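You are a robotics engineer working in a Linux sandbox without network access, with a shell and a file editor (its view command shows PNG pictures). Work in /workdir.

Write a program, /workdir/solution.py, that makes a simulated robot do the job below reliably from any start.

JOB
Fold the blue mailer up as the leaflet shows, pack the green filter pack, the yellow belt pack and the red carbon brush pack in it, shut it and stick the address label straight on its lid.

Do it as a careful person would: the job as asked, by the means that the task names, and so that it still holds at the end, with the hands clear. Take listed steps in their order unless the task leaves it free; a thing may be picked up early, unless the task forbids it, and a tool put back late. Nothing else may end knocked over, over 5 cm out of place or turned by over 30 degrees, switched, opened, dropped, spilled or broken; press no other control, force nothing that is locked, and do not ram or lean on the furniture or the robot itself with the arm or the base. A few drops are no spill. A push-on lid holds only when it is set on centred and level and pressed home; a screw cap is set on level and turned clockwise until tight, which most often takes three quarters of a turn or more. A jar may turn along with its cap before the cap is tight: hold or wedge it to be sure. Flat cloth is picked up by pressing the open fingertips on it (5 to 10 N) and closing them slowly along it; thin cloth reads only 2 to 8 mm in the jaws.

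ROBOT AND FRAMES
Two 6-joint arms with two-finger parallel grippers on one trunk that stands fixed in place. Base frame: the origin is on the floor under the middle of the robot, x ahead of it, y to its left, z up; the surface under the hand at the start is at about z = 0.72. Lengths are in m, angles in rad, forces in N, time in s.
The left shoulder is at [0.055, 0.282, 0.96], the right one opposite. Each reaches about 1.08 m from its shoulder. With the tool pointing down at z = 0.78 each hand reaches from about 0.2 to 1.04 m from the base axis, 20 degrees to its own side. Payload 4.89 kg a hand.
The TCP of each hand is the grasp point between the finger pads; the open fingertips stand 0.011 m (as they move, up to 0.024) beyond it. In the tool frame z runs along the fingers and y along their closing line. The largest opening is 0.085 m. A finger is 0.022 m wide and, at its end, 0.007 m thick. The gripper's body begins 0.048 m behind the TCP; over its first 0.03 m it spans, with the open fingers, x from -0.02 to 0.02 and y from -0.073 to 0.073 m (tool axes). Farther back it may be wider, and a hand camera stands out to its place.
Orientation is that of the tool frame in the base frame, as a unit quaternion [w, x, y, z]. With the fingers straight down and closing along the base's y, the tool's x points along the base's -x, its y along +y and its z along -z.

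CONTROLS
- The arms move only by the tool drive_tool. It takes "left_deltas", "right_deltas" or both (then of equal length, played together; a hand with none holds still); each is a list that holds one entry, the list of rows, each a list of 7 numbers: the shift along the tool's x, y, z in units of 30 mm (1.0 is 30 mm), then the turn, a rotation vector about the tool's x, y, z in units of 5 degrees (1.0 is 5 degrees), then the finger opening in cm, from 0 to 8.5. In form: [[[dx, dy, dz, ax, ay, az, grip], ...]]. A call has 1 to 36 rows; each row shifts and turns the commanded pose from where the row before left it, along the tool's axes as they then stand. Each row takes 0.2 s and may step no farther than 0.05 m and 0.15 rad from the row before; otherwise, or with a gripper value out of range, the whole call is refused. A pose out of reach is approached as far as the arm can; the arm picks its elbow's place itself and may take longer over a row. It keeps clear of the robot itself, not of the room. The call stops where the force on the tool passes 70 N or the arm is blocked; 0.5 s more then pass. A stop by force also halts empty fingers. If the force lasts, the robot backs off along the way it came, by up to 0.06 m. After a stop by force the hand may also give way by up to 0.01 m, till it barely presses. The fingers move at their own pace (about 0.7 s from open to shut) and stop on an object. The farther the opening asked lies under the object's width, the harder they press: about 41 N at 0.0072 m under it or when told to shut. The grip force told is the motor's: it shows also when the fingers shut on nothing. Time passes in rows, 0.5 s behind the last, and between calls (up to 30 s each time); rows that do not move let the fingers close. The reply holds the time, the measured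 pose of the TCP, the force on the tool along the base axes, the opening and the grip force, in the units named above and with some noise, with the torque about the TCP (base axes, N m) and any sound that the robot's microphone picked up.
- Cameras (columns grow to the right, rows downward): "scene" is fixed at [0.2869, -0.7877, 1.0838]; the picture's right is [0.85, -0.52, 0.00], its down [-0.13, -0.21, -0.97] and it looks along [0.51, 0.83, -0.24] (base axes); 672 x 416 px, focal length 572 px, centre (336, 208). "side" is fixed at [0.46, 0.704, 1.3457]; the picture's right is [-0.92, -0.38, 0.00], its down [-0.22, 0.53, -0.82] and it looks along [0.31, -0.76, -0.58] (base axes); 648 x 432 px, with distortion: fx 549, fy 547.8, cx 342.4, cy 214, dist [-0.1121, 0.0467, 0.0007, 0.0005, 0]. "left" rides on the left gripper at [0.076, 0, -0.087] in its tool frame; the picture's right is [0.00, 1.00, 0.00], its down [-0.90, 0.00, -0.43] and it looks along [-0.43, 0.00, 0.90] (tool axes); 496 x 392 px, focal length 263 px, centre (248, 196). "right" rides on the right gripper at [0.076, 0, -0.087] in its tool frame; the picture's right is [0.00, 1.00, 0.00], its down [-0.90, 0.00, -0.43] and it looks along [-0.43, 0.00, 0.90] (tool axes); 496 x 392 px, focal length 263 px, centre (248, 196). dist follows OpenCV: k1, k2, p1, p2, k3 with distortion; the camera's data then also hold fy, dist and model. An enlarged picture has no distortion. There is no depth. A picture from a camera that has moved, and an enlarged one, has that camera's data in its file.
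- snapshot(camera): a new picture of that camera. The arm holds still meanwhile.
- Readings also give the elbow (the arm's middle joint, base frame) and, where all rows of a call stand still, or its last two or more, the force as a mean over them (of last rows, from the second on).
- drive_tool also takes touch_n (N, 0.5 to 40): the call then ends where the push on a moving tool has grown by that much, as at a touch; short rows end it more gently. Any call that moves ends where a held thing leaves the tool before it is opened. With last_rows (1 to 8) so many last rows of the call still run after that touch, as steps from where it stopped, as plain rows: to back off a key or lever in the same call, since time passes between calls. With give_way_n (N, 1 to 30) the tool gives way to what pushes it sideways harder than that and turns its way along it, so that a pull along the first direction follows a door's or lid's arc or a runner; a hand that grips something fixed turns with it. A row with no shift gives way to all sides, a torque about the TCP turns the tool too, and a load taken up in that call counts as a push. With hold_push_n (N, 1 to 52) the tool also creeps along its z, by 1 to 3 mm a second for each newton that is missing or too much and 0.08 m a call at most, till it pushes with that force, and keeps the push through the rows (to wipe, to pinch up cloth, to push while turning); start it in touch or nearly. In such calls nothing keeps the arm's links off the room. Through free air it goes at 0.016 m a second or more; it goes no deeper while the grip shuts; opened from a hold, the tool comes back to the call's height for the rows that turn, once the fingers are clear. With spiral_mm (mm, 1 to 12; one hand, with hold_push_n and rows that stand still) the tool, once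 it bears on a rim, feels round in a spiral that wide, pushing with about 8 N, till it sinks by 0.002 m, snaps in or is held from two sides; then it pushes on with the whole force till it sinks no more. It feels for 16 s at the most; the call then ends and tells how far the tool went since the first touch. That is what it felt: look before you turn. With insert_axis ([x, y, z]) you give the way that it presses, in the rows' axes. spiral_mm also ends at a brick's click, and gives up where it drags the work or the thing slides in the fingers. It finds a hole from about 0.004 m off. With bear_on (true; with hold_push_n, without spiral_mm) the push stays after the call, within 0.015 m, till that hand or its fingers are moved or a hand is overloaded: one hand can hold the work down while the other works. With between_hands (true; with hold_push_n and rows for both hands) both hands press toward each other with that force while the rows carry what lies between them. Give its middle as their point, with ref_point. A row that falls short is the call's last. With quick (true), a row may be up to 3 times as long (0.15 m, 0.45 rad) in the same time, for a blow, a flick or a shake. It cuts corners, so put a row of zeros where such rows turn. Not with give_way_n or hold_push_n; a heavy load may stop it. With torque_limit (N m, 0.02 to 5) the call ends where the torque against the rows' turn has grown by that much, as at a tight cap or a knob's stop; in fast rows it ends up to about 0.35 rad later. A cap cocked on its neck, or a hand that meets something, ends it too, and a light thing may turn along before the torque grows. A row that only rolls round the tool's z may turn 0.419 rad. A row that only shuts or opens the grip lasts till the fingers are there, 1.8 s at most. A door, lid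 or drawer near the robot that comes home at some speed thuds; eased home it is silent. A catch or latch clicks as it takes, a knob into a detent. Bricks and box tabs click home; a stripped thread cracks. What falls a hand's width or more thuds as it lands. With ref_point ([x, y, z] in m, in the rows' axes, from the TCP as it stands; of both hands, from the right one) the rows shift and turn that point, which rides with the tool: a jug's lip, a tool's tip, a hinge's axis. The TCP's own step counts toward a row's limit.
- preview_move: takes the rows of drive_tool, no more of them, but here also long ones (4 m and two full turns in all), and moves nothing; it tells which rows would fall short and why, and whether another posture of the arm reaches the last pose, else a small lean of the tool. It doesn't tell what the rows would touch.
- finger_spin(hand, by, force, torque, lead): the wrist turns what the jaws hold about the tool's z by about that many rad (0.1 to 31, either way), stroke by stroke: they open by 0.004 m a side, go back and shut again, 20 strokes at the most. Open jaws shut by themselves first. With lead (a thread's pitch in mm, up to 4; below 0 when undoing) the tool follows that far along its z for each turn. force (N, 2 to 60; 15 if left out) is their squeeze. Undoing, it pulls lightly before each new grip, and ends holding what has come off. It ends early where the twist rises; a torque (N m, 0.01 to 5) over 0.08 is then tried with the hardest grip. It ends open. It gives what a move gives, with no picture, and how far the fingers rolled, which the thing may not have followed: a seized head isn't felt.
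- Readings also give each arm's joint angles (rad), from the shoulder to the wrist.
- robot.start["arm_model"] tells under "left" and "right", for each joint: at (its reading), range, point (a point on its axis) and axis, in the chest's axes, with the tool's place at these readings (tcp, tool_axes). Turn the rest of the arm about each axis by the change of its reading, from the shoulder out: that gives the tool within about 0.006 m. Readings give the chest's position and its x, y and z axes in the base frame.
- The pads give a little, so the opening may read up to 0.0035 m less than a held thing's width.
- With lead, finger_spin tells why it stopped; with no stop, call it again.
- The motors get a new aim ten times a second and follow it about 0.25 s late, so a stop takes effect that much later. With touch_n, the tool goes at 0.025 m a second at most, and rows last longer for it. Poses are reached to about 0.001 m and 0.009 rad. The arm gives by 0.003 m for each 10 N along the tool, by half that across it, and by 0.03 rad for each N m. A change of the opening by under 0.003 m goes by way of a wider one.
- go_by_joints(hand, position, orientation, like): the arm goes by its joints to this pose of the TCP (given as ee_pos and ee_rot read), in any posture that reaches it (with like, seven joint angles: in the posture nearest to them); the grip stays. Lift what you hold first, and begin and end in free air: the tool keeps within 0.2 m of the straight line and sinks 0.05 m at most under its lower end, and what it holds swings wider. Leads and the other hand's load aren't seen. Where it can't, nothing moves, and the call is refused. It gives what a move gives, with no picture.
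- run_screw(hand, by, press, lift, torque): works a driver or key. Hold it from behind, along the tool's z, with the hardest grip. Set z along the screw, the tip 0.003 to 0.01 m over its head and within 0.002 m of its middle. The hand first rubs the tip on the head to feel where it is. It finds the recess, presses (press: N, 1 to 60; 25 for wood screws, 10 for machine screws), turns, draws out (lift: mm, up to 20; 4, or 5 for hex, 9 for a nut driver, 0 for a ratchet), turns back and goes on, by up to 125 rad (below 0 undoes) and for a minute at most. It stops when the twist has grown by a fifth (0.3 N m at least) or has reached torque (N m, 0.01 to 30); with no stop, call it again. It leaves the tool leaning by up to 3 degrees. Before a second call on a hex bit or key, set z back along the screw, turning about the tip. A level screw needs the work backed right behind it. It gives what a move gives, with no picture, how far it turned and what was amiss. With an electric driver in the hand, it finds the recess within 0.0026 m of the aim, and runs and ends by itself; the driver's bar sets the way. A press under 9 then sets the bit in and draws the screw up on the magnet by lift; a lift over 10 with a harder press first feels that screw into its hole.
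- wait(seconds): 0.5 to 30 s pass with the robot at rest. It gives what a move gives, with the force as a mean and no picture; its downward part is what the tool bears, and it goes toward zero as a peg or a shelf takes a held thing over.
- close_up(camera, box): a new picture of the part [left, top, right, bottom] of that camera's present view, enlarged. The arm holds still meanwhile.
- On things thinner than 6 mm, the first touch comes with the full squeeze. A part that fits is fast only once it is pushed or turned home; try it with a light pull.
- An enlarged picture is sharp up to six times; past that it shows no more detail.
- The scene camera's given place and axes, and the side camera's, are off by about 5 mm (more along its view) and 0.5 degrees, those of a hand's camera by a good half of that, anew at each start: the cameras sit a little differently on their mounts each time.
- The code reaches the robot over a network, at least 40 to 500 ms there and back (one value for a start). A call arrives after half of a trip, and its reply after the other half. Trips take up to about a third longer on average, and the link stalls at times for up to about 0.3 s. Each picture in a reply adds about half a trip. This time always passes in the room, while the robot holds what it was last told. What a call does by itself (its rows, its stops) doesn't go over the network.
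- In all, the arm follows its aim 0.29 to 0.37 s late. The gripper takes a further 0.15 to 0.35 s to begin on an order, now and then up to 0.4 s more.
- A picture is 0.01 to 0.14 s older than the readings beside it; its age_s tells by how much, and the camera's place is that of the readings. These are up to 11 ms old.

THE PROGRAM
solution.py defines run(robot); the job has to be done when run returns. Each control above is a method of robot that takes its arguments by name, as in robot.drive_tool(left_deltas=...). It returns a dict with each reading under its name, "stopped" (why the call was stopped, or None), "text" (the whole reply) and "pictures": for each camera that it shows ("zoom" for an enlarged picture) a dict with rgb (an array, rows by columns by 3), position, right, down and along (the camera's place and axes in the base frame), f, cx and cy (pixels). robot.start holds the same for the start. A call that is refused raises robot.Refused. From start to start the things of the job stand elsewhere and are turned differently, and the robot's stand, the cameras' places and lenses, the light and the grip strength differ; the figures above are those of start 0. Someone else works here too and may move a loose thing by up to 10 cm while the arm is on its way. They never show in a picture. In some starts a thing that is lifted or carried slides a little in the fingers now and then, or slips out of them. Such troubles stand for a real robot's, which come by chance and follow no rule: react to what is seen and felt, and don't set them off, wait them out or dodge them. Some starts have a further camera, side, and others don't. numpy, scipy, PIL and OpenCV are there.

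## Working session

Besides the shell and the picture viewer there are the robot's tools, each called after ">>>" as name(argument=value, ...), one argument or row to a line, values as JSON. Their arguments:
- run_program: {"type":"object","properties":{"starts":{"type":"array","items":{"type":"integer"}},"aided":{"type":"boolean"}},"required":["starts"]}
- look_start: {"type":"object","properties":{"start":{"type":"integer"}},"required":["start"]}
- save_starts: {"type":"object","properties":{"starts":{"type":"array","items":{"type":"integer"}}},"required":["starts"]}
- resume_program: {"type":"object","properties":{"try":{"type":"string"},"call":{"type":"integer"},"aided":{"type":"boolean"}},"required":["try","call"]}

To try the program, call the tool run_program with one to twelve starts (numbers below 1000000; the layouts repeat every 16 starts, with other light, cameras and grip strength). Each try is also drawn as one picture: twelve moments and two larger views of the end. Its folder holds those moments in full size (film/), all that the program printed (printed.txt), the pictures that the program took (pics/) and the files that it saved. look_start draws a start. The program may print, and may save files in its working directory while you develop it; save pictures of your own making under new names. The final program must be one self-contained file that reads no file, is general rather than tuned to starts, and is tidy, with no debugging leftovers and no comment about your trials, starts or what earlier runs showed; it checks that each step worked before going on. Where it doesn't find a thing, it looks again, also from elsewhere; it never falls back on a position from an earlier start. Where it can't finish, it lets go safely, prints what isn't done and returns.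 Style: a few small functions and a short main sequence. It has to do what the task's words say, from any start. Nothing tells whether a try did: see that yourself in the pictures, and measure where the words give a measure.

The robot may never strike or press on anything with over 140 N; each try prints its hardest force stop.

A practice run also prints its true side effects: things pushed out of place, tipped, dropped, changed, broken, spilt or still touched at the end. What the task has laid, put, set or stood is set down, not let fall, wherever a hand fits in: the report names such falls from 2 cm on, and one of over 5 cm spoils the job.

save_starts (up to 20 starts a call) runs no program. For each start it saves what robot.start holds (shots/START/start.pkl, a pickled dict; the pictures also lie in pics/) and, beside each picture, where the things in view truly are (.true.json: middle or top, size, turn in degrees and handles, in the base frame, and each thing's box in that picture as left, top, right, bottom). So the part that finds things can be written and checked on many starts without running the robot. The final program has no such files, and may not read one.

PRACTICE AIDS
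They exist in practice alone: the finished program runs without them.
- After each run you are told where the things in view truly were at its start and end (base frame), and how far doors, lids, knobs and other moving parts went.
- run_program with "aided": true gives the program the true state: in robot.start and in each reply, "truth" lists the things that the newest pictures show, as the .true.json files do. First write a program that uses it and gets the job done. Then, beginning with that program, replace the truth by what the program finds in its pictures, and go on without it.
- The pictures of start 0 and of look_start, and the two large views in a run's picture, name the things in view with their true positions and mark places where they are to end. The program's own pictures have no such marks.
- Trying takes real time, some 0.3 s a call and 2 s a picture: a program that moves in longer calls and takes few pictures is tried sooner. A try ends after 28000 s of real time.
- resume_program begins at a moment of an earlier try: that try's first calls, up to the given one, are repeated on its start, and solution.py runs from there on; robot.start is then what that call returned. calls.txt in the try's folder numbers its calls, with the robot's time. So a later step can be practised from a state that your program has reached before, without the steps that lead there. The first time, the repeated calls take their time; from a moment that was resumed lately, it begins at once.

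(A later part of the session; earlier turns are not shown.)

```bash
cd /workdir; wc -l main.py; cat build.sh
```

```text
1481 main.py
# build.sh [LAST [RESUME]] : dev solution.py; main.py is the tidy program. /workdir/extra.py is appended when there
cd /workdir; cat src/*.py > main.py; (cat main.py devfoot.py; echo "LAST=${1:-None}; RESUME=${2:-None}"; cat extra.py 2>/dev/null) > solution.py; python3 -m py_compile solution.py
```

```bash
cd /workdir; grep -n "   packs" runs/098_start183/log.txt | cut -c1-220; ls runs/098_start183; grep -n "NOTE" runs/098_*/log.txt | cut -c1-200
```

```text
170:   packs 
182:   packs g[  3.  -19.7   0. ]
191:   packs g[  2.5 -51.1  -0.9]
203:   packs g[  2.5 -51.1  -1.2] r[ 3.6 25.2  0.2]
212:   packs g[  2.4 -51.3  -1.1] r[ 3.3 60.9  1. ]
224:   packs g[  2.2 -51.5  -0.9] r[ 3.6 63.3 -1.1] y[3.3 9.2 0.1]
234:   packs g[  2.4 -51.6  -1.1] r[ 3.6 62.6 -1. ] y[3.5 9.3 0.6]
244:   packs g[  2.  -52.   -1.1] r[ 3.2 56.6  0.8] y[4.  8.9 0.3]
calls.txt
film
film.png
log.txt
marks.pkl
pics
printed.txt
snap_002.pkl
snap_003.pkl
snap_005.pkl
snap_006.pkl
snap_008.pkl
snap_009.pkl
snap_011.pkl
snap_012.pkl
snap_018.pkl
snap_019.pkl
snap_021.pkl
snap_022.pkl
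snap_025.pkl
snap_026.pkl
snap_032.pkl
snap_033.pkl
snap_035.pkl
snap_036.pkl
snap_039.pkl
snap_040.pkl
snap_042.pkl
snap_043.pkl
snap_054.pkl
snap_055.pkl
snap_057.pkl
snap_058.pkl
snap_072.pkl
snap_073.pkl
snap_075.pkl
snap_076.pkl
snap_088.pkl
snap_089.pkl
snap_091.pkl
snap_092.pkl
snap_103.pkl
snap_104.pkl
snap_106.pkl
snap_107.pkl
snap_118.pkl
snap_119.pkl
snap_121.pkl
snap_122.pkl
snap_145.pkl
snap_146.pkl
snap_148.pkl
snap_149.pkl
snap_171.pkl
snap_172.pkl
snap_174.pkl
snap_175.pkl
snap_186.pkl
snap_187.pkl
snap_189.pkl
snap_190.pkl
snap_193.pkl
snap_195.pkl
snap_198.pkl
snap_207.pkl
snap_212.pkl
snap_213.pkl
snap_215.pkl
snap_216.pkl
snap_219.pkl
snap_221.pkl
snap_224.pkl
snap_233.pkl
snap_238.pkl
snap_239.pkl
snap_241.pkl
snap_242.pkl
snap_245.pkl
snap_247.pkl
snap_250.pkl
snap_259.pkl
snap_265.pkl
snap_266.pkl
snap_268.pkl
snap_269.pkl
snap_272.pkl
snap_278.pkl
snap_279.pkl
snap_281.pkl
snap_282.pkl
snap_285.pkl
snap_287.pkl
snap_288.pkl
snap_290.pkl
snap_291.pkl
snap_299.pkl
snap_300.pkl
snap_302.pkl
snap_303.pkl
snap_311.pkl
snap_312.pkl
snap_314.pkl
snap_315.pkl
snap_324.pkl
snap_325.pkl
snap_327.pkl
snap_328.pkl
snap_338.pkl
snap_339.pkl
snap_341.pkl
snap_342.pkl
snap_350.pkl
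snap_351.pkl
snap_353.pkl
snap_354.pkl
snap_357.pkl
snap_359.pkl
snap_362.pkl
snap_365.pkl
snap_372.pkl
snap_373.pkl
snap_380.pkl
snap_381.pkl
solution.py
runs/098_start184/log.txt:143:   NOTE Trouble: the side wall does not fold flat
```

```bash
cd /workdir; grep -n "STEP 8" -A45 runs/098_start184/log.txt | cut -c1-200
```

```text
131:STEP 8 lock the left wall (call 152)
132-#153 t=371 lock_side>grip_wall:764 R[-54.3 -47.4  34.2] F[-0.4 -0.1  0.7] g2.6
133-#154 t=376 lock_side>push_lid:882 L[ 49.2  60.9 207.9] F[ 0.2 -0.3  0.3] g0.0
134-#155 t=378 lock_side>push_lid:883 L[ -1.9 189.4 251. ] F[-0.3 -0.8 -0.4] g0.0
135-#156 t=380 lock_side>roll_side:922 L[-18.5 283.3  78.3] F[-0.6  0.3  0.4] g0.0
136-#157 t=382 roll_side>tilt:790 R[-53.9 -54.7  41.6] F[-0.1  0.4  3.7] g2.8
137-#158 t=385 lock_side>roll_side:924 L[ -2.5 219.3  16.5] F[-0.4  0.2  0.7] g0.0
138-#159 t=387 roll_side>tilt:790 R[-54.4 -48.7  38.1] F[-0.4 -3.   9.8] g3.2
139-#160 t=392 lock_side>roll_side:926 L[ -7.3  87.5 110.9] F[ 0.2  0.5 -0.2] g0.0 R[-54.3 -48.6  38. ] F[ 0.3 -1.3  8.9] g3.2
140-#161 t=396 lock_side>roll_side:928 L[-6.4 78.4 67. ] F[-0.   0.3  0.9] g50.7 R[-54.4 -48.5  37.9] F[ 0.  -0.2  8.3] g3.2
141-#162 t=401 lock_side>latch_side:969 L[-6.8 96.6 34.2] F[-0.3  0.2  0.9] g12.0 R[-54.4 -48.4  37.8] F[-0.5 -2.   9. ] g3.2
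142-#163 t=405 latch_side>pinch_side:948 L[-6.2 96.4 35. ] F[-1.3  1.1 -0.8] g3.4 R[-54.1 -47.9  37.8] F[ 0.4 -1.4  8.6] g3.1
143-   NOTE Trouble: the side wall does not fold flat
144-#164 t=409 attempt>let_go:1439 L[-10.7  96.8 150. ] F[ 0.7 -0.   0.1] g34.0 R[-54.2 -47.9  37.6] F[ 0.9 -0.4  9. ] g2.7
145-#165 t=413 attempt>let_go:1439 R[-53.8 -53.8 146. ] F[ 0.1 -0.3 -0.9] g32.8
146-#166 t=417 measure>look_round:555 L[-41.2 184.2 254.3] F[ 0.5 -0.3  0. ] g85.0 R[ -39.1 -185.2  249.3] F[-0.6  0.1  1.3] g85.0
147-#169 t=421 measure>look_round:555 L[ 21.9 170.2 251.1] F[ 0.4 -0.1 -0.6] g85.0 R[  21.5 -169.8  250.4] F[-0.3  0.6  0.4] g85.0
148-#172 t=424 measure>measure:627 L[-41.3 184.4 254.9] F[-0.1  0.2 -0.3] g85.0 R[ -40.7 -183.6  255.6] F[-0.1 -0.5  0.6] g85.0
149-   measure 0.85 moved [1.  2.6] 0.1 z 719.8 F=91 B=91 LO=-1 LT=20 LI=-19
150-#173 t=432 lock_side>grip_wall:764 R[-55.8 -48.6  32.7] F[ 1.  -0.2  0.9] g2.9
151-#174 t=434 lock_side>roll_side:922 L[-16.5 284.3  75.5] F[ 0.4  0.2 -0.2] g0.0
152-#175 t=436 roll_side>tilt:790 R[-55.  -54.6  40.7] F[-0.7  0.4  0.9] g2.9
153-#176 t=439 lock_side>roll_side:924 L[ -2.8 217.9  16.1] F[ 0.8 -0.6 -0.7] g0.0
154-#177 t=441 roll_side>tilt:790 R[-54.6 -48.6  33.1] F[ 0.2 -0.3 -0.7] g2.9
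155-#178 t=446 lock_side>roll_side:926 L[ -9.2  87.2 110.5] F[0.3 2.1 0.2] g0.0
156-#179 t=450 lock_side>roll_side:928 L[-7.5 77.2 66.5] F[-0.6 -1.4  1.7] g50.3
157-#180 t=453 lock_side>latch_side:969 L[-6.6 85.9 34. ] F[1.5 2.1 0.2] g26.7 stopped in row 14 (left hand): the held thing left the tool; the commanded pose is now the measured one
158-#181 t=457 lock_side>latch_side:969 L[-6.1 91.4 35.9] F[-1.5 -6.9  0.4] g18.8 R[-53.9 -48.3  33.1] F[ 1.   7.  -1.4] g2.9
159-#182 t=460 latch_side>pinch_side:948 L[-6.2 93.  36.7] F[-0.6 -4.7  2.1] g14.0
160-#183 t=464 latch_side>pinch_side:948 L[-5.6 93.8 37.1] F[-0.1 -3.9  4.1] g11.2
161-#184 t=467 latch_side>pinch_side:948 L[-5.7 94.1 37.1] F[ 0.4 -4.1  3.7] g11.7
162-#185 t=471 latch_side>pinch_side:948 L[-5.9 94.3 36.9] F[-0.6 -1.5  2.9] g9.2
163-#186 t=473 latch_side>stroke_side:958 L[-5.8 94.2 36.9] F[-0.  -0.8  3.2] g9.7
164-#187 t=476 latch_side>stroke_side:960 L[-5.3 93.9 31.8] F[-1.1 -1.  13.2] g9.7 heard: click, click
165-#188 t=478 latch_side>stroke_side:963 L[-6.1 92.8 35.4] F[-0.3 -0.6  0.2] g12.8
166-#189 t=479 lock_side>latch_side:975 L[-6.  87.7 80.5] F[-0.8  0.2  0.6] g25.3
167-#190 t=481 lock_side>seat_side:980 L[-5.5 93.9 81.6] F[-0.   0.2 -0.5] g0.0
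168-#191 t=484 lock_side>seat_side:982 L[-6.4 93.6 67. ] F[-6.2 -2.8 27. ] g0.0
169-#192 t=485 lock_side>seat_side:983 L[-17.7 133.8 133.5] F[-0.7  0.2  0.5] g0.0
170-#193 t=488 lock_side>release_wall:770 R[-53.6 -67.5 102.3] F[ 0.1 -0.7  0.9] g34.8
171-#194 t=491 measure>look_round:555 L[-38.9 184.5 252.5] F[ 0.6 -1.  -0.7] g85.0 R[ -41.5 -184.4  255.6] F[ 0.3 -0.8  1.6] g84.8
172-#197 t=495 measure>look_round:555 L[ 19.  170.4 251.3] F[-0.3 -0.2 -0.1] g85.0 R[  22.5 -170.6  248.9] F[-0.4  0.4  0.2] g84.8
173-#200 t=499 measure>measure:627 L[-39.5 184.1 254.9] F[0.2 0.  0. ] g85.0 R[ -40.6 -185.2  254.5] F[-0.4  0.2  0.4] g84.8
174-   measure 0.85 moved [ 0.4 -2. ] 0.3 z 719.8 F=90 B=91 LO=87 LT=90 LI=90
175-   real 569
176-STEP 9 press the side walls home (call 200)
```

```bash
cd /workdir; ./build.sh; cp main.py solution.py; cmp main.py good_098.py && echo same; python3 -m py_compile solution.py
```

```text
same
```

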